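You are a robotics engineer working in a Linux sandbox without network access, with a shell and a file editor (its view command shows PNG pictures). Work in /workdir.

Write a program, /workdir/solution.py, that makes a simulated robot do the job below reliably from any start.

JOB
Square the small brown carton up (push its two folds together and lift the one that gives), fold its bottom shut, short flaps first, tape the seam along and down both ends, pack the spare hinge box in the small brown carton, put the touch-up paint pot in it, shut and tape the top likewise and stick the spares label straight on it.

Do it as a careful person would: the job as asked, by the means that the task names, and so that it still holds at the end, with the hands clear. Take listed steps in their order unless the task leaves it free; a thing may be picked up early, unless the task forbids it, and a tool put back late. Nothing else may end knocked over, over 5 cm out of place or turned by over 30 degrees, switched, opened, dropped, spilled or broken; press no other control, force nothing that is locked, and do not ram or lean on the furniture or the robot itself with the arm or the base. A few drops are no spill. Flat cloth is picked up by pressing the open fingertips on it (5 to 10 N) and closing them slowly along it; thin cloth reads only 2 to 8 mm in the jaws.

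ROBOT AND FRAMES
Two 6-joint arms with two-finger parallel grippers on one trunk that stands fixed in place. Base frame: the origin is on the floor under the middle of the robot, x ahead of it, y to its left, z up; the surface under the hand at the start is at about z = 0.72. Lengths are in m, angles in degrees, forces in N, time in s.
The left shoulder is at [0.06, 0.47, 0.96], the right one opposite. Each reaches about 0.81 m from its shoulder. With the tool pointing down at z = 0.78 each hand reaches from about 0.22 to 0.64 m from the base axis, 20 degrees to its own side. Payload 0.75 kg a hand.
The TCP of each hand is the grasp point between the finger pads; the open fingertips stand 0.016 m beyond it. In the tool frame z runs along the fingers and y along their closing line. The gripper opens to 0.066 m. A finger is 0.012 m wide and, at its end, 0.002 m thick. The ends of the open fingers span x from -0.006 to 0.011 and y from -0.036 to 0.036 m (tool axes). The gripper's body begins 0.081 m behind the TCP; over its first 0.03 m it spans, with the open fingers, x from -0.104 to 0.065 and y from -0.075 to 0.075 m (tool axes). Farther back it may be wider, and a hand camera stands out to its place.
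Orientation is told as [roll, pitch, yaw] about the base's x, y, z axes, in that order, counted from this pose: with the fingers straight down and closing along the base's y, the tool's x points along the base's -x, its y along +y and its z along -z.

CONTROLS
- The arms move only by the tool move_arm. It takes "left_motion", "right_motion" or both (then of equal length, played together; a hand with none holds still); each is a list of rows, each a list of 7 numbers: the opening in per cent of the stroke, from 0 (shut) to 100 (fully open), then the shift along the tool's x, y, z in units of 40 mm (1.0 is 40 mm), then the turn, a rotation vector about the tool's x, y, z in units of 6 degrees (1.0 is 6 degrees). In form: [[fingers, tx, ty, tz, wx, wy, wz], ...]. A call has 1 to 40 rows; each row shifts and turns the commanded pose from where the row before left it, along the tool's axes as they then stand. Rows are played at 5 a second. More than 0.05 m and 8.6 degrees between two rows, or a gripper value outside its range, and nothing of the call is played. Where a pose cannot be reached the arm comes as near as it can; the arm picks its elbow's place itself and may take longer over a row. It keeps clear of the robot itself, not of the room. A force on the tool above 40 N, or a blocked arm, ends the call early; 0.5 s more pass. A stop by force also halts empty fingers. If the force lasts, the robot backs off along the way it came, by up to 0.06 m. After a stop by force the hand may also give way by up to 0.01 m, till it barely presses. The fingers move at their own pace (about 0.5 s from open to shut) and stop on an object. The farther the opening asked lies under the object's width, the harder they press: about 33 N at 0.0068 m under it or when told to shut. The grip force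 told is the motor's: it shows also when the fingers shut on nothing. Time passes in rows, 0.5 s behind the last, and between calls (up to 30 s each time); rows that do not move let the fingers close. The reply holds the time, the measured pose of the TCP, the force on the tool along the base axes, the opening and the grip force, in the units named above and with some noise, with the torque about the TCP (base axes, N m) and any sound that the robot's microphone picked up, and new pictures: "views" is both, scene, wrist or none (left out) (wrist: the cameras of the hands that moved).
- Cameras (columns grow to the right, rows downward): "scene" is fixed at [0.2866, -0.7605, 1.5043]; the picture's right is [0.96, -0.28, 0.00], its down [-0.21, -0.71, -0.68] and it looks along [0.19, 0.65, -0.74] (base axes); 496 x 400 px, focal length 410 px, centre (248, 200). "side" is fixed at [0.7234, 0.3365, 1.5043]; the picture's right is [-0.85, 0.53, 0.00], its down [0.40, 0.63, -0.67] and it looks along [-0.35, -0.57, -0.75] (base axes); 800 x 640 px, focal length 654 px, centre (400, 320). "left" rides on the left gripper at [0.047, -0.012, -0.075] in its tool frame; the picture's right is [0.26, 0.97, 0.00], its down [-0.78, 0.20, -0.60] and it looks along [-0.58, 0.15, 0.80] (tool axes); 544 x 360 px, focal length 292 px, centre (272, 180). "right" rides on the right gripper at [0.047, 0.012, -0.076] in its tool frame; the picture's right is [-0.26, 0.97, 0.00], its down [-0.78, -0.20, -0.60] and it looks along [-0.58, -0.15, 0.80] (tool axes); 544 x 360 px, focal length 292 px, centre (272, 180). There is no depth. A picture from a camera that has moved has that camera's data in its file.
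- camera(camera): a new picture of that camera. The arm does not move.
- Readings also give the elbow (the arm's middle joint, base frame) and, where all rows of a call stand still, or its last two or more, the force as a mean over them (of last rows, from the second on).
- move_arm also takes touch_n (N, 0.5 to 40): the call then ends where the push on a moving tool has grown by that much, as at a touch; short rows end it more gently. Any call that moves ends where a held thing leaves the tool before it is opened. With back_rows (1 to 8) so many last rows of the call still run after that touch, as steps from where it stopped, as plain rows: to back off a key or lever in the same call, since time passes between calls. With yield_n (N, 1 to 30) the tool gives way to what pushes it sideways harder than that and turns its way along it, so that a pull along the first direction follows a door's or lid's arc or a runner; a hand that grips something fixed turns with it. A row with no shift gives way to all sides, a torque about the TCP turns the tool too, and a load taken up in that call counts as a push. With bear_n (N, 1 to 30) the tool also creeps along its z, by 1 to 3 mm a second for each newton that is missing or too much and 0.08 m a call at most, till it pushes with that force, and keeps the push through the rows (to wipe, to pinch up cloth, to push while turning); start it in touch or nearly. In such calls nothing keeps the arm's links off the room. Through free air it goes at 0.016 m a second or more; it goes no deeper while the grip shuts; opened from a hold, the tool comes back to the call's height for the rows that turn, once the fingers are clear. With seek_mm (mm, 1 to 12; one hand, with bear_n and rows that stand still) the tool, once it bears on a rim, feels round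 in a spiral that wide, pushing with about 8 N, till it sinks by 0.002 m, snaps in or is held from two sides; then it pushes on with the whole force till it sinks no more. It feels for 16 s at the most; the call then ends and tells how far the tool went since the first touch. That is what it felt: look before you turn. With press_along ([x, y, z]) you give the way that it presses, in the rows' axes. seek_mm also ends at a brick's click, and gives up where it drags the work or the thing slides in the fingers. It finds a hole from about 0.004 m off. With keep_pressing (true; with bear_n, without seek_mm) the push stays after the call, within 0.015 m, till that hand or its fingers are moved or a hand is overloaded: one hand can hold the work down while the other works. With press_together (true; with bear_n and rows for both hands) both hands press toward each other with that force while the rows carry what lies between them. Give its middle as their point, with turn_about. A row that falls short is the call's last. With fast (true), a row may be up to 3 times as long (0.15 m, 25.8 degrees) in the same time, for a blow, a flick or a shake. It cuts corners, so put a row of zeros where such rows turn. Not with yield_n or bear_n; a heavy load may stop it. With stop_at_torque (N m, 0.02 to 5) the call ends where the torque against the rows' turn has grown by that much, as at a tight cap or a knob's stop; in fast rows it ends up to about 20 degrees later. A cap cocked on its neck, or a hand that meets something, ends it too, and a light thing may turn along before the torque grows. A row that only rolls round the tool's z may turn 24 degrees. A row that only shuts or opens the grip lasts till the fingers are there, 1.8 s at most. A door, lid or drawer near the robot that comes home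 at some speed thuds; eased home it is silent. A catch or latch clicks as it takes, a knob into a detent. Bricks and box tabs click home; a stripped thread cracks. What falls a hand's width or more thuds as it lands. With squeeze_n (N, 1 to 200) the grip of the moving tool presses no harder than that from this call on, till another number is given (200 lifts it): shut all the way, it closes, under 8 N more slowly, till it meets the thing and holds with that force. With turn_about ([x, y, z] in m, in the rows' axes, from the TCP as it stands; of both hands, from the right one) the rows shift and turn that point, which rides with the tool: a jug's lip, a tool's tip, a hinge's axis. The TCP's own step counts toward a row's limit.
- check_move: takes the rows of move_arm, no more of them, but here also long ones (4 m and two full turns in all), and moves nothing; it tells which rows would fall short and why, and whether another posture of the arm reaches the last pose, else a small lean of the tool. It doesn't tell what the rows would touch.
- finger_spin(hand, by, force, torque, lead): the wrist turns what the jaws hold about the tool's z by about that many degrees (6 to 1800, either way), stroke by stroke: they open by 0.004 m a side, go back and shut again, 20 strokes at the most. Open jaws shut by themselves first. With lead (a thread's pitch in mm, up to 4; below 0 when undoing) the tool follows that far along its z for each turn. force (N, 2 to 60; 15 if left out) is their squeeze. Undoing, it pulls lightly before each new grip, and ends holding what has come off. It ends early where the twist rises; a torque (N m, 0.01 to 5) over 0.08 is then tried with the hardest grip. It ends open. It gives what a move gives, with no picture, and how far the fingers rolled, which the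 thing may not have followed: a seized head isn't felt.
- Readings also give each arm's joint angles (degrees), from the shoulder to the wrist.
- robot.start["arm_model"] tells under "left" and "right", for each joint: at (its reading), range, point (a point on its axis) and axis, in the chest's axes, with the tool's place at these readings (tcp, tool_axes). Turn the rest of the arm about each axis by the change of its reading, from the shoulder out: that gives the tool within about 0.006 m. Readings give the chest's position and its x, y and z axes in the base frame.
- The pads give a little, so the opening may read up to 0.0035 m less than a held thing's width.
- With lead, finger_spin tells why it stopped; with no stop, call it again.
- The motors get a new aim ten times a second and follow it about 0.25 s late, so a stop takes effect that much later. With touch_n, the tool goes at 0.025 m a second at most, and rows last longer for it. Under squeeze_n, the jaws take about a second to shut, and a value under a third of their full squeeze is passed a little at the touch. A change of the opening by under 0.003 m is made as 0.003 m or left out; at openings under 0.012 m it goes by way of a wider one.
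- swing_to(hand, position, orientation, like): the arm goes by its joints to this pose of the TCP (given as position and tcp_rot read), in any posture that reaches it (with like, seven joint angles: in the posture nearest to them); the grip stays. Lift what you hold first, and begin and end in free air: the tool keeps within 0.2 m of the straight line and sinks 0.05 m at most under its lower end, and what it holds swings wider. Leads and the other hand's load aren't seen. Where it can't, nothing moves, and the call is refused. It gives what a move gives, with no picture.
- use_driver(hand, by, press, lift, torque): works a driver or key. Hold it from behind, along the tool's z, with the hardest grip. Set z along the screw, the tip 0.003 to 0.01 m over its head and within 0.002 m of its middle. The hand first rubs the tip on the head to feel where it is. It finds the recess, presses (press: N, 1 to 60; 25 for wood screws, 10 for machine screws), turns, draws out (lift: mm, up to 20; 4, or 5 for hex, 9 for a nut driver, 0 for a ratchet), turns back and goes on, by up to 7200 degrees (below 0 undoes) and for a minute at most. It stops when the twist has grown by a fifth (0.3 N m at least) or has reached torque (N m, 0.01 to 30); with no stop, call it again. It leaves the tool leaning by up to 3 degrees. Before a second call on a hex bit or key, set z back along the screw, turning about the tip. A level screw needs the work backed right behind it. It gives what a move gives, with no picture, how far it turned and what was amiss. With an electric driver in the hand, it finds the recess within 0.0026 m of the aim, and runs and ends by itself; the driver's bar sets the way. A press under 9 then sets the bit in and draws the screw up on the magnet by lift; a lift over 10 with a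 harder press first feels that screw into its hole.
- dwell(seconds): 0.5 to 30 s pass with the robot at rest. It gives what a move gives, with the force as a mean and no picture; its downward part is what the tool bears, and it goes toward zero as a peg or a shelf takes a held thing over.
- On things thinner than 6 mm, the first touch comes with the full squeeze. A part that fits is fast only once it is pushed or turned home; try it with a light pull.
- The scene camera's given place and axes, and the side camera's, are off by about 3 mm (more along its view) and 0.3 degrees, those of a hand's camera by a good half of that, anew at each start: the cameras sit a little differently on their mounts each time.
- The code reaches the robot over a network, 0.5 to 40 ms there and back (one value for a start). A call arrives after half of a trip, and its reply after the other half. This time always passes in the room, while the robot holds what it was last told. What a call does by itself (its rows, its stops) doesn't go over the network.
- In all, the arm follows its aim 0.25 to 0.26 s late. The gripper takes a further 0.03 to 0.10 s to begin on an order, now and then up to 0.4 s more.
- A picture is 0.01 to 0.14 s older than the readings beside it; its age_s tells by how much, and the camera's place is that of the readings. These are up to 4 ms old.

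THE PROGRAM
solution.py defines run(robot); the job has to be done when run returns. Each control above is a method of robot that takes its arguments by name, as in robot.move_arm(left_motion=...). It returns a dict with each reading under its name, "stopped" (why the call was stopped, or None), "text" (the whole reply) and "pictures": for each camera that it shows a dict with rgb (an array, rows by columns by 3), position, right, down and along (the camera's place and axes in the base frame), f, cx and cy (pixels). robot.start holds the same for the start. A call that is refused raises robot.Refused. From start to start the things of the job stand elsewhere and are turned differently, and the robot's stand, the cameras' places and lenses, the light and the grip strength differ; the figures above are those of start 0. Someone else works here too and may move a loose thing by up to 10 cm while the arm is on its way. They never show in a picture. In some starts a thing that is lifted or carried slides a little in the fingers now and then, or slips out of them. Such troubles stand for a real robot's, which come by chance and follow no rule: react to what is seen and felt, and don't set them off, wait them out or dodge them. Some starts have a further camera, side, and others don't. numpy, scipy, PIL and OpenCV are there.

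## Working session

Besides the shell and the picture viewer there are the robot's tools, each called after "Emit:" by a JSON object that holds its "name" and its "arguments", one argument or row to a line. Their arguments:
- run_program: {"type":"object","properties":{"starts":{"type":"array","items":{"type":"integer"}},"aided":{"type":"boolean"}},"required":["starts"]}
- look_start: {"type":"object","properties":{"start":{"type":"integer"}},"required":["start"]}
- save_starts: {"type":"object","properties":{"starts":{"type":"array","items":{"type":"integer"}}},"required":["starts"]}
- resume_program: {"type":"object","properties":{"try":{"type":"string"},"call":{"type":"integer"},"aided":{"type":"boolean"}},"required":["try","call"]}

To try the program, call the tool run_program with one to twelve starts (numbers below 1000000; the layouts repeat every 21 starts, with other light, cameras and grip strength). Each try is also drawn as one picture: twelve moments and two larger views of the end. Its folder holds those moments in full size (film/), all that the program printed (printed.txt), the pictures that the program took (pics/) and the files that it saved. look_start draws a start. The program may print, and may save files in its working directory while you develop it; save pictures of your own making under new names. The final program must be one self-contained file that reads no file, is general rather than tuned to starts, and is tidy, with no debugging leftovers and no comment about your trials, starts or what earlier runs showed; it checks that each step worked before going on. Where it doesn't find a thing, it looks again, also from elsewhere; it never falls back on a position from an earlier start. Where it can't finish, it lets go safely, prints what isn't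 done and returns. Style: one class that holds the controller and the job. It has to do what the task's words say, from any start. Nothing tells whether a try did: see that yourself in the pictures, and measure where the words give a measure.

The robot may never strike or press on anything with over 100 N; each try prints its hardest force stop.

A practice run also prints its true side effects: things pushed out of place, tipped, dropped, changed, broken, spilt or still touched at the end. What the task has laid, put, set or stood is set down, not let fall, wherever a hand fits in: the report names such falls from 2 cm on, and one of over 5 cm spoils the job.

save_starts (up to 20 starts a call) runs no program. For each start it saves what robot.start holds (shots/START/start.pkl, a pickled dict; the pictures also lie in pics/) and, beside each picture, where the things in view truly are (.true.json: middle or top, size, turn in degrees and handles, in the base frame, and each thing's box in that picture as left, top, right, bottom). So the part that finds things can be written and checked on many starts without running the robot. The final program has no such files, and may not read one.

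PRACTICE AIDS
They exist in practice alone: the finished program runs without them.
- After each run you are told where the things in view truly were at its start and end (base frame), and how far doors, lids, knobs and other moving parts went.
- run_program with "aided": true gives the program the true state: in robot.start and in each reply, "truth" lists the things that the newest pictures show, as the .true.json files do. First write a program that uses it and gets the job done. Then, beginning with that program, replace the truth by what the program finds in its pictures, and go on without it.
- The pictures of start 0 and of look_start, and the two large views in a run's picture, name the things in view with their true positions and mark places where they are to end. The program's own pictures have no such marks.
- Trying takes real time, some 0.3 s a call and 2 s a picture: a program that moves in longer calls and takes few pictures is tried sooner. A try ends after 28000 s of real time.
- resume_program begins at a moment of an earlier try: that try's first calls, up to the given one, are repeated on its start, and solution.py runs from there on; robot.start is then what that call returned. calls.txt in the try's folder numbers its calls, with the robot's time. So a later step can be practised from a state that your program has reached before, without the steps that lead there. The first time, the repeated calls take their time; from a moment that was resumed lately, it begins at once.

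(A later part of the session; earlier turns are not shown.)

```bash
cd /workdir && cat src/a_geom.py src/b_cam.py src/c_body.py src/d_shapes.py
```

```text
"""Make up, pack, tape and label the small brown carton with two arms."""
import itertools
from contextlib import suppress

import cv2
import numpy as np
from scipy.optimize import least_squares
from scipy.spatial.transform import Rotation

HANDS = ('left', 'right')
X, Y, Z = np.eye(3)
TABLE = 0.72


# ---------------------------------------------------------------- geometry

def vec(*a):
    return np.array(a, float)


def norm(v):
    return float(np.linalg.norm(v))


def unit(v):
    v = np.asarray(v, float)
    return v / np.linalg.norm(v)


def cosd(a):
    return np.cos(np.radians(a))


def sind(a):
    return np.sin(np.radians(a))


def wrap(a, period=360.0):
    return (a + period / 2) % period - period / 2


def heading(v):
    return float(np.degrees(np.arctan2(v[1], v[0])))


def rotvec(v):
    """Rotation matrix of a rotation vector in radians."""
    return cv2.Rodrigues(np.asarray(v, float))[0]


def rot(axis, degrees):
    return rotvec(axis * (np.radians(degrees) / norm(axis)))


def log_rot(R):
    return Rotation.from_matrix(R).as_rotvec()


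def angle_between(Ra, Rb):
    return float(np.degrees(np.arccos(np.clip((np.sum(Ra * Rb) - 1) / 2, -1, 1))))


def between(a, b, share):
    """The pose at a share of the straight way from pose a to pose b."""
    return a[0] + (b[0] - a[0]) * share, a[1] @ rotvec(log_rot(a[1].T @ b[1]) * share)


def frame(z, x=None, y=None):
    """Axes with the given z, and x or y as near to the given direction as can be."""
    z = unit(z)
    if y is None:
        x = unit(np.asarray(x, float) - z * np.dot(x, z))
        return np.column_stack([x, np.cross(z, x), z])
    y = unit(np.asarray(y, float) - z * np.dot(y, z))
    return np.column_stack([np.cross(y, z), y, z])


# -------------------------------------------------------------------- arms

DOWN = np.diag([-1.0, 1.0, -1.0])
SHOULDER = {'left': vec(0.06, 0.47, 0.96), 'right': vec(0.06, -0.47, 0.96)}
JOINT_SIGN = {'left': vec(-1, 1, 1, -1, 1, -1), 'right': vec(1, 1, 1, 1, 1, 1)}
JOINT_LOW = vec(-175, -104, 2, -175, -105, -175)
JOINT_HIGH = vec(175, 70, 178, 175, 126, 175)
UPPER_ARM = vec(0.0595, 0, 0.3)
FOREARM = 0.3
WRIST_TO_TCP = 0.1998
TIP = 0.016
CAMERA_MOUNT = {
    'left': (vec(0.0468, -0.0124, -0.0753), frame([-0.577, 0.153, 0.802], x=[0.256, 0.967, 0])),
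    'right': (vec(0.0468, 0.0124, -0.0757), frame([-0.577, -0.153, 0.802], x=[-0.256, 0.967, 0])),
}


def links(hand, q, error=None):
    """TCP, tool axes, elbow and wrist at the joint readings q.

    error: joint offsets (degrees), shift (mm) and tilt (degrees) of the arm's foot, link lengths (mm).
    """
    shoulder, upper, forearm, R = SHOULDER[hand], UPPER_ARM, FOREARM, np.eye(3)
    if error is not None:
        q = q + error[:6]
        shoulder = shoulder + error[6:9] * 1e-3
        R = rotvec(np.radians([error[9], error[10], 0]))
        upper, forearm = upper + vec(error[11], 0, error[12]) * 1e-3, forearm + error[13] * 1e-3
    q = np.asarray(q, float) * JOINT_SIGN[hand]
    R = R @ rot(Z, q[0]) @ rot(Y, q[1])
    elbow = shoulder + R @ upper
    R = R @ rot(Y, q[2])
    wrist = elbow + R[:, 2] * forearm
    R = R @ rot(Z, q[3]) @ rot(Y, q[4]) @ rot(Z, q[5])
    return wrist + R[:, 2] * WRIST_TO_TCP, R, elbow, wrist


def fk(hand, q, error=None):
    return links(hand, q, error)[:2]


def corrected(hand, q, error, p, R):
    """The true pose of something on the tool that the motors read as (p, R)."""
    (p_read, R_read), (p_true, R_true) = fk(hand, q), fk(hand, q, error)
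    turn = R_true @ R_read.T
    return p_true + turn @ (p - p_read), turn @ R


def ik_all(hand, p, R):
    """Both wrist postures for a pose (elbow up); none where it is out of reach."""
    w = p - R[:, 2] * WRIST_TO_TCP - SHOULDER[hand]
    upper = norm(UPPER_ARM)
    lean = np.degrees(np.arctan2(UPPER_ARM[0], UPPER_ARM[2]))
    c = (w @ w - upper ** 2 - FOREARM ** 2) / (2 * upper * FOREARM)
    if abs(c) > 1:
        return []
    bend = np.degrees(np.arccos(c))
    q1, q3 = heading(w), bend + lean
    q2 = np.degrees(np.arctan2(np.hypot(w[0], w[1]), w[2])
                    - np.arctan2(FOREARM * sind(bend), upper + FOREARM * cosd(bend))) - lean
    M = (rot(Z, q1) @ rot(Y, q2 + q3)).T @ R
    q5 = np.degrees(np.arccos(np.clip(M[2, 2], -1, 1)))
    q4, q6 = heading(M[:, 2]), heading([-M[2, 0], M[2, 1]])
    return [vec(q1, q2, q3, q4, q5, q6) * JOINT_SIGN[hand],
            vec(q1, q2, q3, wrap(q4 + 180), -q5, wrap(q6 + 180)) * JOINT_SIGN[hand]]


def ik(hand, p, R, near, error):
    """The joint readings, in the posture nearest to near, that truly bring the tool to a pose; or None."""
    aim_p, aim_R, q = p, R, near + error[:6]
    for _ in range(3):
        choices = ik_all(hand, aim_p, aim_R)
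        if not choices:
            return None
        q = min(choices, key=lambda c: np.abs(c - q).sum())
        got_p, got_R = fk(hand, q - error[:6], error)
        aim_p, aim_R = aim_p + p - got_p, R @ got_R.T @ aim_R
    return q - error[:6]


def joint_torques(hand, q, force, point):
    """The torques with which the joints exert a force at a point given in the tool's axes."""
    def place(angles):
        p, R = fk(hand, angles)
        return p + R @ point
    here = place(q)
    return np.array([(place(q + e * 0.01) - here) @ force for e in np.eye(6)]) / np.radians(0.01)


def elbow_bend(hand, pose):
    """How far the elbow is bent at a pose. A nearly straight arm cannot press: its friction reads as a high force."""
    return next((q[2] for q in ik_all(hand, *pose)), 0.0)


def joint_margin(q):
    return min((q - JOINT_LOW).min(), (JOINT_HIGH - q).min())


# ----------------------------------------------------------------- cameras

# The corners of a finger and its mount in the tool's axes, y counted from its pad.
FINGER = np.array([(x, y, z) for xs, ys, z in (((-0.006, 0.008), (0, 0.004), 0.018), ((-0.025, 0.024), (0.003, 0.028), -0.045),
                                               ((-0.02, 0.015), (0.003, 0.05), -0.07)) for x in xs for y in ys])


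def project(view, points):
    """Pixel coordinates (pixel centres at whole numbers) of base-frame points."""
    d = (np.asarray(points, float) - view['p']) @ view['R']
    return d[..., :2] / np.maximum(d[..., 2:], 1e-3) * view['f'] + view['c']


def rays(view, pixels):
    d = (np.asarray(pixels, float) - view['c']) / view['f']
    return np.concatenate([d, np.ones_like(d[..., :1])], -1) @ view['R'].T


def make_view(name, picture, q=None, opening=None):
    """A picture with its camera's data, the joint readings and the mask of what the fingers leave free."""
    rgb = np.ascontiguousarray(picture['rgb'])
    view = dict(name=name, rgb=rgb, q=q, f=picture['f'], c=vec(picture['cx'], picture['cy']) - 0.5,
                p0=np.array(picture['position'], float), R0=frame(picture['along'], x=picture['right']),
                free=np.ones(rgb.shape[:2], np.uint8))
    if name in HANDS:
        view['p'], view['R'] = CAMERA_MOUNT[name]
        for side in (1, -1):
            corners = (FINGER + Y * opening / 2) * vec(1, side, 1)
            cv2.fillConvexPoly(view['free'], cv2.convexHull(np.int32(project(view, corners))), 0)
    view['p'], view['R'] = view['p0'], view['R0']
    return view


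def camera_pose(view, error):
    """A camera's true pose, given its mounting error and, for a hand's camera, the arm's errors."""
    p, R = view['p0'], view['R0']
    if view['q'] is not None:
        p, R = corrected(view['name'], view['q'], error[6:], p, R)
    return p + R @ error[:3] * 1e-3, R @ rotvec(np.radians(error[3:6]))


def features(view):
    if 'features' not in view:
        grey = cv2.cvtColor(view['rgb'], cv2.COLOR_RGB2GRAY)
        grey = cv2.createCLAHE(2.0, (4, 4)).apply(cv2.GaussianBlur(grey, (0, 0), 0.6))
        sift = cv2.SIFT_create(1500, contrastThreshold=0.02, enable_precise_upscale=True)
        points, descriptors = sift.detectAndCompute(grey, view['free'])
        if descriptors is None:
            points, descriptors = [], np.zeros((0, 128), np.float32)
        view['features'] = (np.array([k.pt for k in points]).reshape(-1, 2),
                            np.sqrt(descriptors / (descriptors.sum(1, keepdims=True) + 1e-6)))
    return view['features']


def epipolar_error(a, b, da, db):
    """How far, in pixels, rays da from view a and db from view b miss each other."""
    base = b['p'] - a['p']
    na, nb = np.cross(base, da), np.cross(base, db)
    spread = (np.sum((na @ b['R'][:, :2]) ** 2, -1) / b['f'] ** 2
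              + np.sum((nb @ a['R'][:, :2]) ** 2, -1) / a['f'] ** 2)
    return np.sum(na * db, -1) / np.sqrt(spread + 1e-18)


def match(a, b, gate):
    """Pixel pairs that look alike in two views and lie within gate pixels of each other's epipolar line."""
    (pa, fa), (pb, fb) = features(a), features(b)
    if min(len(pa), len(pb)) < 3:
        return pa[:0], pb[:0]
    distance = np.sqrt(np.maximum(2 - 2 * fa @ fb.T, 0))
    best = distance.argmin(1)
    two = np.partition(distance, 1, axis=1)[:, :2]
    keep = (distance.argmin(0)[best] == np.arange(len(pa))) & (two[:, 0] < 0.85 * two[:, 1]) & (two[:, 0] < 0.5)
    pa, pb = pa[keep], pb[best[keep]]
    keep = np.abs(epipolar_error(a, b, rays(a, pa), rays(b, pb))) < gate
    return pa[keep], pb[keep]


# ------------------------------------------------------------------ clearance

def hand_balls(opening):
    """Balls (x, y, z, radius) in the tool's axes that cover the gripper."""
    balls = [(0.047, 0, -0.08, 0.028), (-0.07, 0, -0.135, 0.048), (0, 0, -0.15, 0.045), (0, 0, -0.2, 0.05),
             (0, 0, -0.095, 0.035)]
    for side in (1, -1):
        y = side * opening / 2
        balls += [(0, y + side * 0.002, 0.011, 0.006), (0, y + side * 0.007, -0.008, 0.013),
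                  (0, y + side * 0.014, -0.04, 0.024), (0, side * 0.05, -0.09, 0.035)]
    return np.array(balls)


def arm_balls(hand, q, error, on_tool):
    p, R, elbow, wrist = links(hand, q, error)
    forearm = [(*(wrist + (elbow - wrist) * k), 0.048) for k in (0.25, 0.5, 0.75, 1.0)]
    return np.vstack([np.column_stack([p + on_tool[:, :3] @ R.T, on_tool[:, 3]]), forearm])


def block(centre, size, yaw=0.0):
    """An obstacle: its middle, its half sizes and its axes."""
    return np.asarray(centre, float), np.asarray(size, float) / 2, rot(Z, yaw)


def gap_to_blocks(balls, blocks):
    gap = 1.0
    for centre, half, R in blocks:
        d = np.abs((balls[:, :3] - centre) @ R) - half
        gap = min(gap, (np.linalg.norm(np.maximum(d, 0), axis=1) + np.minimum(d.max(1), 0) - balls[:, 3]).min())
    return gap


def gap_between(a, b):
    return (np.linalg.norm(a[:, None, :3] - b[None, :, :3], axis=2) - a[:, None, 3] - b[None, :, 3]).min()


# The table, the robot's plinth, its two arm columns and the mast between them.
FIXTURES = [block((0.5, 0, TABLE - 0.5), (3, 3, 1)), block((-0.025, 0, 0.73), (0.4, 1.3, 0.2)),
            block((0.06, 0.47, 0.9), (0.11, 0.11, 0.2)), block((0.06, -0.47, 0.9), (0.11, 0.11, 0.2)),
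            block((-0.21, 0, 1.2), (0.08, 0.08, 0.9))]


# ------------------------------------------------------------------ the carton

# A place on the table is (x, y, heading). The lying carton's is the middle of the wall that it lies on,
# heading from its bottom to its top; the standing carton's is its middle, heading along its seam.
LONG, SHORT, WALL, CARD, FLAP = 0.24, 0.17, 0.101, 0.0035, 0.085
# How high the walls reach when the carton stands on its open flaps, and on its shut bottom.
HIGH_RIM, LOW_RIM = 0.1865, 0.103


def axes(place):
    a = vec(cosd(place[2]), sind(place[2]), 0)
    return a, np.cross(Z, a)


def at(place, along=0.0, across=0.0, height=0.0):
    a, b = axes(place)
    return vec(place[0], place[1], TABLE + height) + a * along + b * across


def moved(place, along=0.0, across=0.0):
    return vec(*at(place, along, across)[:2], place[2])


def tube_panels(middle, R, shear, flaps):
    """The carton's walls and flaps as (corner, side, side), in the middle of the card's thickness.

    R's x runs along the tube, its y along the first long wall, its z from that wall's middle into the tube.
    flaps: for both ends, how far each wall's flap is folded in.
    """
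    slant = vec(0, -cosd(shear), sind(shear)) * SHORT
    corners = [Y * LONG / 2, -Y * LONG / 2, -Y * LONG / 2 + slant, Y * LONG / 2 + slant]
    panels = []
    for k in range(4):
        start, side = corners[k], corners[(k + 1) % 4] - corners[k]
        run = unit(side)
        out = np.cross(X, run)
        start = start + out * CARD / 2
        panels.append((start - X * WALL / 2, side, X * WALL))
        for end, folds in zip((-1, 1), flaps):
            hinge = start + run * 0.001 + X * end * (WALL / 2 - CARD * (k % 2))
            panels.append((hinge, side - run * 0.002, (X * end * cosd(folds[k]) - out * sind(folds[k])) * FLAP))
    panels = np.array(panels) @ R.T
    panels[:, 0] += middle
    return panels


def lying_panels(place, shear):
    return tube_panels(at(place, height=CARD), rot(Z, place[2]), shear, np.zeros((2, 4)))


def standing_panels(place, rim, flaps, shear=90.0):
    """flaps: how far the upper ones are folded in; the right, near, left and far one."""
    a, b = axes(place)
    middle = at(place, SHORT / 2 * cosd(shear), -SHORT / 2 * sind(shear), rim - WALL / 2)
    return tube_panels(middle, frame(b, x=Z), shear, (np.full(4, 90.0 if rim < WALL + FLAP / 2 else 0.0), flaps))


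def balls_on(panels, radius=0.002):
    """Small balls all over some panels."""
    grid = np.array([(1, u, v) for u in np.linspace(0, 1, 6) for v in (0, 0.5, 1)])
    points = (grid @ panels).reshape(-1, 3)
    return np.column_stack([points, np.full(len(points), radius)])


# ------------------------------------------------------------------ hand poses

def fingertip(point, R, x=0.0, y=0.0):
    """The pose that puts the fingers' end, at (x, y) in the tool's axes, on a point."""
    return point - R @ vec(x, y, TIP), R


def leaning(toward, tilt):
    """Tool axes for a hand that points down and leans toward a side, its camera on that side."""
    return frame(-Z * cosd(tilt) - unit(toward) * sind(tilt), x=toward)


def shifted(pose, step):
    return pose[0] + step, pose[1]


def backed(pose, by):
    return shifted(pose, -pose[1][:, 2] * by)


def both(poses, change, *arguments):
    return {hand: change(pose, *arguments) for hand, pose in poses.items()}


def ways(*stops):
    """Each hand's list of poses, from a list of {hand: pose}."""
    return {hand: [stop[hand] for stop in stops] for hand in stops[0]}


def places_between(start, end, n):
    return [start + (end - start) * k / n for k in range(n + 1)]


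def balls_at(pose, opening=0.066):
    return placed_balls(pose, hand_balls(opening))


# The other things as blocks (middle, size) in the axes of their places.
BULK = {
    'box': [((0, 0, 0.021), (0.085, 0.052, 0.042))],
    'pot': [((0, 0, 0.028), (0.05, 0.05, 0.056))],
    'gun': [((0, 0, 0.029), (0.1, 0.108, 0.058)), ((0.079, -0.044, 0.029), (0.08, 0.055, 0.058)),
            ((-0.121, -0.027, 0.025), (0.137, 0.022, 0.05))],
    'feeder': [((0, 0.0264, 0.0375), (0.12, 0.118, 0.075)), ((0, -0.045, 0.075), (0.076, 0.026, 0.004))],
    'leaflet': [((0, 0.0125 * k, 0.033 + 0.066 * k), (0.42, 0.193 - 0.025 * k, 0.066)) for k in range(4)],
}


# The tape gun's axes, from the middle of its roll: x away from its handle, y away from its roller, z up as it lies.
GUN_HEIGHT = 0.029
ROLLER, ROLLER_RADIUS = vec(0.105, -0.059, 0), 0.013
GUN_GRASP = vec(-0.082, -0.027, -0.006), frame([sind(38), 0, -cosd(38)], y=-Y)
HANDLE = np.array([(-0.12, -0.037, 0.0165), (-0.0645, -0.037, 0.0165), (-0.0645, -0.017, 0.0165), (-0.12, -0.017, 0.0165)])
GUN_BALLS = np.array([(0, 0, 0, 0.06), (0.105, -0.059, 0, 0.03), (0.064, -0.039, 0, 0.03),
                      (-0.166, -0.027, 0, 0.025), (-0.096, -0.027, 0, 0.025)])
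NOTHING = np.zeros((0, 4))


def compose(outer, inner):
    return outer[0] + outer[1] @ inner[0], outer[1] @ inner[1]


def inverse(pose):
    return -pose[1].T @ pose[0], pose[1].T


def placed_balls(pose, balls):
    return np.column_stack([pose[0] + balls[:, :3] @ pose[1].T, balls[:, 3]])


def gun_at(place, along, height, slope):
    """The gun's pose with its roller over the seam, its body rising by slope degrees from the near end."""
    a = axes(place)[0]
    x, y = a * cosd(slope) - Z * sind(slope), a * sind(slope) + Z * cosd(slope)
    R = np.column_stack([x, y, np.cross(x, y)])
    return at(place, along, 0, height) - R @ ROLLER, R
```

```bash
cd /workdir && cat src/e_fit.py src/n_find.py
```

```text
# ------------------------------------------------------------------ fitting shapes to pictures

# A shape is (edges, panels): the segments that show as edges, and the parallelograms that may hide them.
TURNS = 12
CHANNELS = np.array([(1 / 3, 1 / 3, 1 / 3), (1.5, -1.5, 0), (0, 1, -1)], np.float32)


def edge_maps(view, level):
    """For each direction, how much more like a straight edge each pixel is than its surroundings.
    The picture is halved level times."""
    if ('edges', level) not in view:
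        rgb, free = view['rgb'].astype(np.float32), cv2.erode(view['free'], np.ones((5, 5)))
        for _ in range(level):
            rgb, free = cv2.pyrDown(rgb), free[::2, ::2]
        smooth = cv2.GaussianBlur(cv2.transform(np.log(rgb + 20), CHANNELS), (0, 0), 0.6)
        gx, gy = cv2.Sobel(smooth, -1, 1, 0), cv2.Sobel(smooth, -1, 0, 1)
        v, u = np.mgrid[-5:6, -5:6]
        maps = []
        for k in range(TURNS):
            c, s = float(cosd(180 * k / TURNS)), float(sind(180 * k / TURNS))
            streak = np.exp(-((u * c + v * s) / 3.8) ** 2 - ((v * c - u * s) / 0.8) ** 2)
            across = cv2.filter2D(gy * c - gx * s, -1, streak / streak.sum())
            maps.append(cv2.GaussianBlur(cv2.transform(across * across, np.ones((1, 3))), (0, 0), 1.2))
        strongest = np.max(maps, axis=0)
        scale = cv2.dilate(strongest, np.ones((5, 5))) + 8 * np.percentile(strongest[free > 0], 30) + 1e-4
        maps = [m / scale for m in maps]
        maps = np.array([(m - cv2.blur(m, (15, 15))) * free * 127 for m in maps]).astype(np.int8)
        view['edges', level] = np.pad(maps, ((0, 0), (1, 1), (1, 1))), np.pad(free, 1)
    return view['edges', level]


def pieces(edges, length):
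    """The edges cut into pieces: their middles, and their spans from end to end."""
    spans = edges[:, 1] - edges[:, 0]
    counts = np.maximum(np.round(np.linalg.norm(spans, axis=1) / length), 1).astype(int)
    which = np.repeat(np.arange(len(edges)), counts)
    share = (np.arange(len(which)) - (np.cumsum(counts) - counts)[which] + 0.5) / counts[which]
    return edges[which, 0] + spans[which] * share[:, None], spans[which] / counts[which, None]


def in_sight(eye, points, panels):
    """Which points no panel hides from an eye."""
    normals = np.cross(panels[:, 1], panels[:, 2])
    normals /= np.linalg.norm(normals, axis=1, keepdims=True)
    own_axes = np.linalg.inv(np.stack([panels[:, 1], panels[:, 2], normals], axis=1))
    start, ends = (eye - panels[:, :1]) @ own_axes, (points - panels[:, :1]) @ own_axes
    behind = (start[..., 2] * ends[..., 2] < 0) & (np.abs(ends[..., 2]) > 0.0015)
    hits = start + (ends - start) * (start[..., 2] / np.where(behind, start[..., 2] - ends[..., 2], 1))[..., None]
    return ~(behind & (np.abs(hits[..., :2] - 0.5).max(-1) < 0.5)).any(0)


def support(views, shape, shifts, blur):
    """How well the pictures show a shape's edges, within about blur metres, at each of some shifts;
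    and how much of the edges is in view there."""
    edges, panels = shape
    scores, amounts = np.zeros(len(shifts)), np.zeros(len(shifts))
    for view in views:
        pixel = np.percentile(np.linalg.norm(edges - view['p'], axis=2), 20) / view['f']
        middles, spans = pieces(edges, max(8 * pixel, 1.5 * blur))
        seen = in_sight(view['p'], middles, panels) & ((middles - view['p']) @ view['R'][:, 2] > 0.03)
        if not seen.any():
            continue
        points = middles[seen]
        runs = project(view, points + spans[seen] / 2) - project(view, points - spans[seen] / 2)
        turns = np.round(np.arctan2(runs[:, 1], runs[:, 0]) / np.pi * TURNS).astype(int) % TURNS
        weights = np.float32(np.minimum(np.hypot(*runs.T), 20))
        level = int(np.clip(np.round(np.log2(blur / pixel / 2.6)), 0, 3))
        maps, free = edge_maps(view, level)
        d = np.float32((points - view['p']) @ view['R']) + np.float32(shifts @ view['R'])[:, None]
        zoom = np.float32(view['f'] / 2 ** level) / np.maximum(d[..., 2], 0.01)
        u, v = (np.clip(d[..., k] * zoom + np.float32(view['c'][k] / 2 ** level + 1.5), 0, free.shape[1 - k] - 1)
                .astype(np.int32) for k in (0, 1))
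        scores += maps[turns, v, u] @ weights / 127
        amounts += free[v, u] @ weights
    return scores, amounts


def fit(views, shape_of, guess, spans, steps, plane=(X, Y)):
    """The numbers within guess +- spans at which a shape fits the pictures best, and how well: 1 is perfect.
    The first two numbers shift the shape along the plane's axes."""
    def scan(centre, spans, steps):
        ranges = [np.arange(-round(span / step), round(span / step) + 1) * step for span, step in zip(spans, steps)]
        shifts, found = np.array(list(itertools.product(*ranges[:2]))), []
        for rest in itertools.product(*ranges[2:]):
            scores, amounts = support(views, shape_of(centre + (0, 0, *rest)), shifts @ np.array(plane), steps[0])
            k = scores.argmax()
            found.append((scores[k], centre + (*shifts[k], *rest), scores[k] / (amounts[k] + 100)))
        return sorted(found, key=lambda one: -one[0])

    def refined(one, fractions):
        for fraction in fractions:
            one = scan(one[1], steps * fraction * (2, 2, *[1] * (len(steps) - 2)), steps * fraction)[0]
        return one

    steps, starts = np.array(steps, float), []
    for one in scan(np.array(guess, float), spans, steps):
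        if len(starts) < 4 and all((np.abs(one[1] - other[1]) > 1.5 * steps).any() for other in starts):
            starts.append(one)
    best = max((refined(one, (1 / 2, 1 / 3)) for one in starts), key=lambda one: one[0])
    return refined(best, (1 / 4, 1 / 8, 1 / 8))[1:]


def rims(panels):
    """The four edges of each panel: the one at its corner and first side, the opposite one, and the two others."""
    corners = np.array([(1, 0, 0), (1, 1, 0), (1, 0, 1), (1, 1, 1)]) @ panels
    return corners[:, [(0, 1), (2, 3), (0, 2), (1, 3)]]


def carton_shape(panels):
    """The walls' creases, the flaps' free edges but for a shut seam, and the creases of the flaps that are folded."""
    edges = rims(panels).reshape(4, 3, 4, 2, 3)
    walls, flaps = panels[::3], panels.reshape(4, 3, 3, 3)[:, 1:]
    folded = np.abs(np.einsum('ki,kfi->kf', walls[:, 2], flaps[:, :, 2])) < WALL * FLAP * cosd(20)
    seam = folded[0] & folded[2] & np.array([True, False, True, False])[:, None]
    return np.vstack([edges[:, 0, 2], edges[:, 1:, 2:].reshape(-1, 2, 3), edges[:, 1:, 1][~seam], edges[:, 1:, 0][folded]]), panels


def flap_fold(views, place, rim, flaps, shear, k):
    """How far the standing carton's upper flap k is folded in, and how well its edges show."""
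    def trial(fold, blur):
        panels = standing_panels(place, rim, np.where(np.arange(4) == k, fold, flaps), shear)
        scores, amounts = support(views, (rims(panels[[3 * k + 2]])[0, 1:], panels), np.zeros((1, 3)), blur)
        return scores[0], fold, scores[0] / (amounts[0] + 100)
    rough = max(trial(fold, 0.005) for fold in range(-21, 140 if k % 2 else 100, 3))[1]
    return max(trial(fold, 0.002) for fold in range(rough - 3, rough + 4))[1:]


def cuboid(middle, size):
    corner, sides = np.array(middle) - np.array(size) / 2, np.diag(size)
    panels = np.array([(corner + far * sides[k], sides[k - 1], sides[k - 2]) for k in range(3) for far in (0, 1)])
    return rims(panels)[:, :2].reshape(-1, 2, 3), panels


def drum(x, y, radius, *heights, n=24):
    """An upright cylinder with a circle at each of the heights."""
    ring = np.array([(x + radius * cosd(a), y + radius * sind(a), 0) for a in np.linspace(0, 360, n + 1)])
    low, high = Z * (min(heights) - 0.001), Z * max(heights)
    edges = [(a + Z * height, b + Z * height) for a, b in zip(ring, ring[1:]) for height in heights]
    ring = ring[::n // 12]
    panels = [(a + low, b - a, high - low) for a, b in zip(ring, ring[1:])]
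    panels += [(a + high, b - a, c - a) for a, b, c in zip(ring, ring[1:], ring[7:])]
    return np.array(edges), np.array(panels)


def joined(*shapes):
    return tuple(np.vstack(parts) for parts in zip(*shapes))


def posed(shape, pose):
    panels = shape[1] @ pose[1].T
    panels[:, 0] += pose[0]
    return shape[0] @ pose[1].T + pose[0], panels


def sheet_of(corner, side, other_side):
    panels = np.array([(corner, side, other_side)])
    return rims(panels)[0], panels


# The things in the axes of their places, from the table up.
SHAPES = {
    'box': cuboid((0, 0, 0.021), (0.085, 0.052, 0.042)),
    'pot': joined(drum(0, 0, 0.0255, 0.046, 0.056), drum(0, 0, 0.0245, 0)),
    'gun': joined(drum(0, 0, 0.054, 0.006, 0.054, n=48), drum(0, 0, 0.0375, 0.054),
                  sheet_of((-0.1865, -0.037, 0.046), X * 0.123, Y * 0.02), drum(0.104, -0.06, 0.012, 0.056, n=12)),
    'feeder': joined(sheet_of((-0.038, -0.057, 0.075), X * 0.076, Y * 0.114), cuboid((0, 0.028, 0.036), (0.11, 0.11, 0.072))),
    'leaflet': sheet_of((-0.21, -0.0965, 0.002), X * 0.42, vec(0, 0.134, 0.263)),
}


LABEL = sheet_of((-0.057, -0.038, 0), X * 0.114, Y * 0.076)
# How far a thing may be turned: at first, and between two looks; and in what steps that is tried.
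TURNED = {'box': (90, 90, 15), 'pot': (0, 0, 1), 'gun': (180, 48, 8), 'feeder': (180, 48, 12), 'leaflet': (48, 0, 4)}
ALL_OVER, MOVED = ((0.56, -0.26), (0.3, 0.54)), (0.132, 0.132)


def shape_at(name, place):
    return posed(SHAPES[name], (at(place), rot(Z, place[2])))


def red_outline(view):
    """The pixels round the largest red patch of a picture, but for those on the picture's border."""
    red, green, blue = np.moveaxis(np.log(cv2.GaussianBlur(view['rgb'].astype(np.float32), (0, 0), 1.2) + 12), 2, 0)
    mask = cv2.morphologyEx(np.uint8(red - green - np.abs(green - blue) > 0.38), cv2.MORPH_OPEN, np.ones((15, 15)))
    outlines = cv2.findContours(mask, cv2.RETR_EXTERNAL, cv2.CHAIN_APPROX_NONE)[0]
    outline = max(outlines, key=cv2.contourArea, default=np.zeros((0, 1, 2)))[:, 0]
    return outline[(outline[:, 1] > 0) & (outline[:, 1] < len(mask) - 1)]


def colour_at(view, points, panels):
    """The middling colour of some points in a picture, as logarithms; not a number unless most are in view."""
    pixels = np.round(project(view, points)).astype(int)
    seen = in_sight(view['p'], points, panels) & (pixels >= 0).all(1) & (pixels < view['free'].shape[::-1]).all(1)
    u, v = pixels[seen].T
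    colours = view['rgb'][v, u][view['free'][v, u] > 0]
    return np.log(np.median(colours, axis=0) + 4) if len(colours) > 0.6 * len(points) else np.full(3, np.nan)


def tape_shows(views, pose, panels):
    """How much more orange a face of the carton is on both sides of the seam than farther from it.
    The pose lies on the seam, with its y across it and its z out of the face."""
    patch = np.array([(x, y, 0) for x in (-0.004, 0, 0.004) for y in (-0.002, 0, 0.002)])
    gains = [0.0]
    for view in views:
        if pose[1][:, 2] @ unit(view['p'] - pose[0]) > 0.2:
            orange = np.array([colour_at(view, pose[0] + (patch + Y * y) @ pose[1].T, panels) @ (1, 0, -1)
                               for y in (-0.007, 0.007, -0.055, 0.055)])
            gains.append(orange[:2].min() - np.fmin(*orange[2:]))
    return np.nanmax(gains)

    # ----- finding things

    def vantage(self, hand, eye, target):
        """Joint readings that put the hand's camera at eye, looking at target; or None."""
        mount, turn = CAMERA_MOUNT[hand]
        choices = []
        for roll in range(0, 360, 15):
            R = frame(target - eye, x=rot(Z, roll) @ X) @ turn.T
            choices += [q for q in ik_all(hand, eye - R @ mount, R)
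                        if joint_margin(q) > 6 and q[2] > 55 and abs(q[4]) > 15]
        choices.sort(key=lambda q: abs(q[3]) + abs(q[5]) / 2 + 60 * (q[4] < 0))
        return next((q for q in choices if self.clearance(hand, q) > 0.04), None)

    def look_at(self, target, eyes):
        """Pictures of a point: eyes {hand: [where its camera goes, from the point]}, and the scene camera's."""
        views = []
        for k in range(max(len(offsets) for offsets in eyes.values())):
            hands = []
            for hand, offsets in eyes.items():
                q = self.vantage(hand, target + offsets[k], target) if k < len(offsets) else None
                if q is not None:
                    self.travel(**{hand: q}, grip={hand: OPEN}, rest=2)
                    hands.append(hand)
            views += [self.look(name) for name in hands + ['scene'] * (k == 0)]
        return views

    def look_around(self, hands):
        """Pictures of the whole table from high up."""
        eyes = {hand: [vec(-0.17, side * 0.1, 0.42), vec(-0.03, side * 0.24, 0.38)]
                for hand, side in zip(HANDS, (1, -1)) if hand in hands}
        return [view for y in (0.1, -0.2, -0.5) for view in self.look_at(vec(0.47, y, TABLE), eyes)]

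    def see_all(self):
        """Calibrates the arms and cameras, and finds the flat carton and the other things."""
        views = self.survey()
        self.calibrate(views)
        for more in range(3):
            views += self.look_around(HANDS) if more else []
            missing = [] if self.find_flat_carton(views) else ['carton']
            for name in sorted(set(SHAPES) - set(self.things)):
                place = self.fit_thing(name, views, everywhere=True)
                if place is not None:
                    self.note(name, place)
                elif name != 'leaflet' or not more:
                    missing.append(name)
            if not missing:
                return
        raise Mishap('not to be seen: ' + ', '.join(missing))

    def find_flat_carton(self, views):
        """Finds the flat carton, and shifts the calibrated frame up or down until it lies on the table."""
        def shape(x):
            return posed(carton_shape(lying_panels(x[:3], self.shear)), (Z * (x[3] + 0.0012), np.eye(3)))

        x = fit(views, shape, (*ALL_OVER[0], 0, 0), (*ALL_OVER[1], 48, 0), (0.012, 0.012, 4, 0.006))[0]
        x, quality = fit(views, shape, x, (0.006, 0.006, 1, 0.008), (0.003, 0.003, 1, 0.002))
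        if quality < 0.13:
            return False
        down = -Z * x[3] * 1000
        for hand in HANDS:
            self.error[hand][12:15] += down
        self.error['scene'][:3] += down @ next(view['R0'] for view in views if view['name'] == 'scene')
        for view in views:
            self.placed(view)
        self.place = x[:3]
        self.note_carton()
        return True

    def fit_thing(self, name, views, everywhere=False, clear=0.16):
        """Where a thing shows in some pictures, near where it was or anywhere on the table; or None."""
        first, later, step = TURNED[name]
        guess, spans = (((*ALL_OVER[0], -90), (*ALL_OVER[1], first)) if everywhere
                        else (self.things[name], (*MOVED, later)))
        place, quality = fit(views, lambda place: shape_at(name, place), guess, spans, (0.012, 0.012, step))
        return place if quality > clear else None

    def find(self, name, hand):
        """Looks for a thing from above where it was last seen, and failing that all over the table."""
        target, side = at(self.things[name], height=0.03), 1 if hand == 'left' else -1
        views = self.look_at(target, {hand: [vec(-0.1, 0, 0.3), vec(-0.02, side * 0.16, 0.27)]})
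        place = self.fit_thing(name, views)
        if place is None:
            place = self.fit_thing(name, views + self.look_around([hand]), everywhere=True)
        if place is None:
            raise Mishap(f'the {name} is not to be seen')
        self.note(name, place)
        return place

    def still_there(self, name, hand):
        """A last look before a grasp: tells whether the thing is where it was seen."""
        place = self.fit_thing(name, [self.look(hand)], clear=0.13)
        return place is not None and norm(at(place) - at(self.things[name])) < 0.012

    def fit_carton(self, views, spans):
        """The carton's place and shear within spans of its last place, and how well it shows there."""
        def shape(x):
            return carton_shape(lying_panels(x[:3], x[3]) if self.lying else standing_panels(x[:3], self.rim, self.flaps, x[3]))
        shear, span, step = (52, 50, 5) if self.lying else (90, 12, 6)
        return fit(views, shape, (*self.place, shear), (*spans, span), (0.012, 0.012, 4, step))

    def see_carton(self, *hands, eyes=SIDE_EYES):
        """Looks at the carton with the free hands: its place, its shear and its flaps."""
        self.note_carton()
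        target = at(self.place, 0, -0.06 * cosd(self.shear) if self.lying else 0, self.height() * 0.6)
        views = self.look_at(target, {hand: eyes[hand][:None if len(hands) < 2 else -1] for hand in hands})
        near, wide = self.fit_carton(views, (0.024, 0.024, 8)), self.fit_carton(views, (*MOVED, 24))
        x, quality = wide if wide[1] > 1.25 * near[1] else near
        if quality < 0.12:
            views += self.look_around(hands)
            x, quality = self.fit_carton(views, (0.24, 0.3, 48 if self.lying else 88))
            if quality < 0.1:
                raise Mishap('the carton is not to be seen')
        self.place, self.shear, self.views = x[:3], x[3], views
        for k in range(0 if self.lying else 4):
            if self.flaps[k] < 85 or k % 2 and self.flaps[::2].max() < 20:
                fold, quality = flap_fold(views, self.place, self.rim, self.flaps, self.shear, k)
                if quality > 0.2:
                    self.flaps[k] = fold
        self.note_carton()
        for name in {'box', 'pot', 'gun'} & set(self.blocks):
            place = self.fit_thing(name, views, clear=0.22)
            if place is not None and norm(at(place) - at(self.things[name])) > 0.02:
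                self.note(name, place)

    def is_at(self, place, distance, turn):
        return norm(at(self.place) - at(place)) < distance and abs(self.place[2] - place[2]) < turn

    def height(self):
        """The height of the carton's highest edge above the table."""
        if self.lying:
            return SHORT * sind(self.shear) + 2 * CARD
        return self.rim + CARD + FLAP * max(0.0, cosd(self.flaps).max())

    def note_carton(self):
        """Enters the carton among the obstacles."""
        height = self.height()
        if self.lying:
            skew = SHORT * cosd(self.shear)
            middle, size = at(self.place, 0, -skew / 2, height / 2), (WALL + 2 * FLAP, LONG + abs(skew), height)
        else:
            middle, size = at(self.place, 0, 0, height / 2), (LONG + 2 * CARD, SHORT + 2 * CARD, height)
        self.blocks['carton'] = [block(middle, size, self.place[2])]

    def note(self, name, place):
        """Enters a thing's place, and the thing among the obstacles."""
        self.things[name] = place
        self.blocks[name] = [block(at(place, *middle), size, place[2]) for middle, size in BULK[name]]

    def gap(self, balls):
        """The least gap between some balls and the robot's stand or the things, the carton aside."""
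        return gap_to_blocks(np.vstack(balls), FIXTURES[1:] + self.obstacles('carton'))

    def roomiest(self, best, bulk, xs, ys, headings, spare_reach=None):
        """The place near the best one, give or take xs, ys and headings, where the balls bulk(place) have room
        and the elbows have spare_reach(place) degrees to spare."""
        def merit(place):
            gaps = [self.gap([balls]) for balls in bulk(place)] + ([spare_reach(place) / 1000] if spare_reach else [])
            gaps = np.minimum(gaps, 0.02)
            return gaps.min() + 0.3 * gaps.mean() - 0.04 * norm((place - best) * vec(1, 1, 0.003))
        return max((best + step for step in itertools.product(xs, ys, headings)), key=merit)
```

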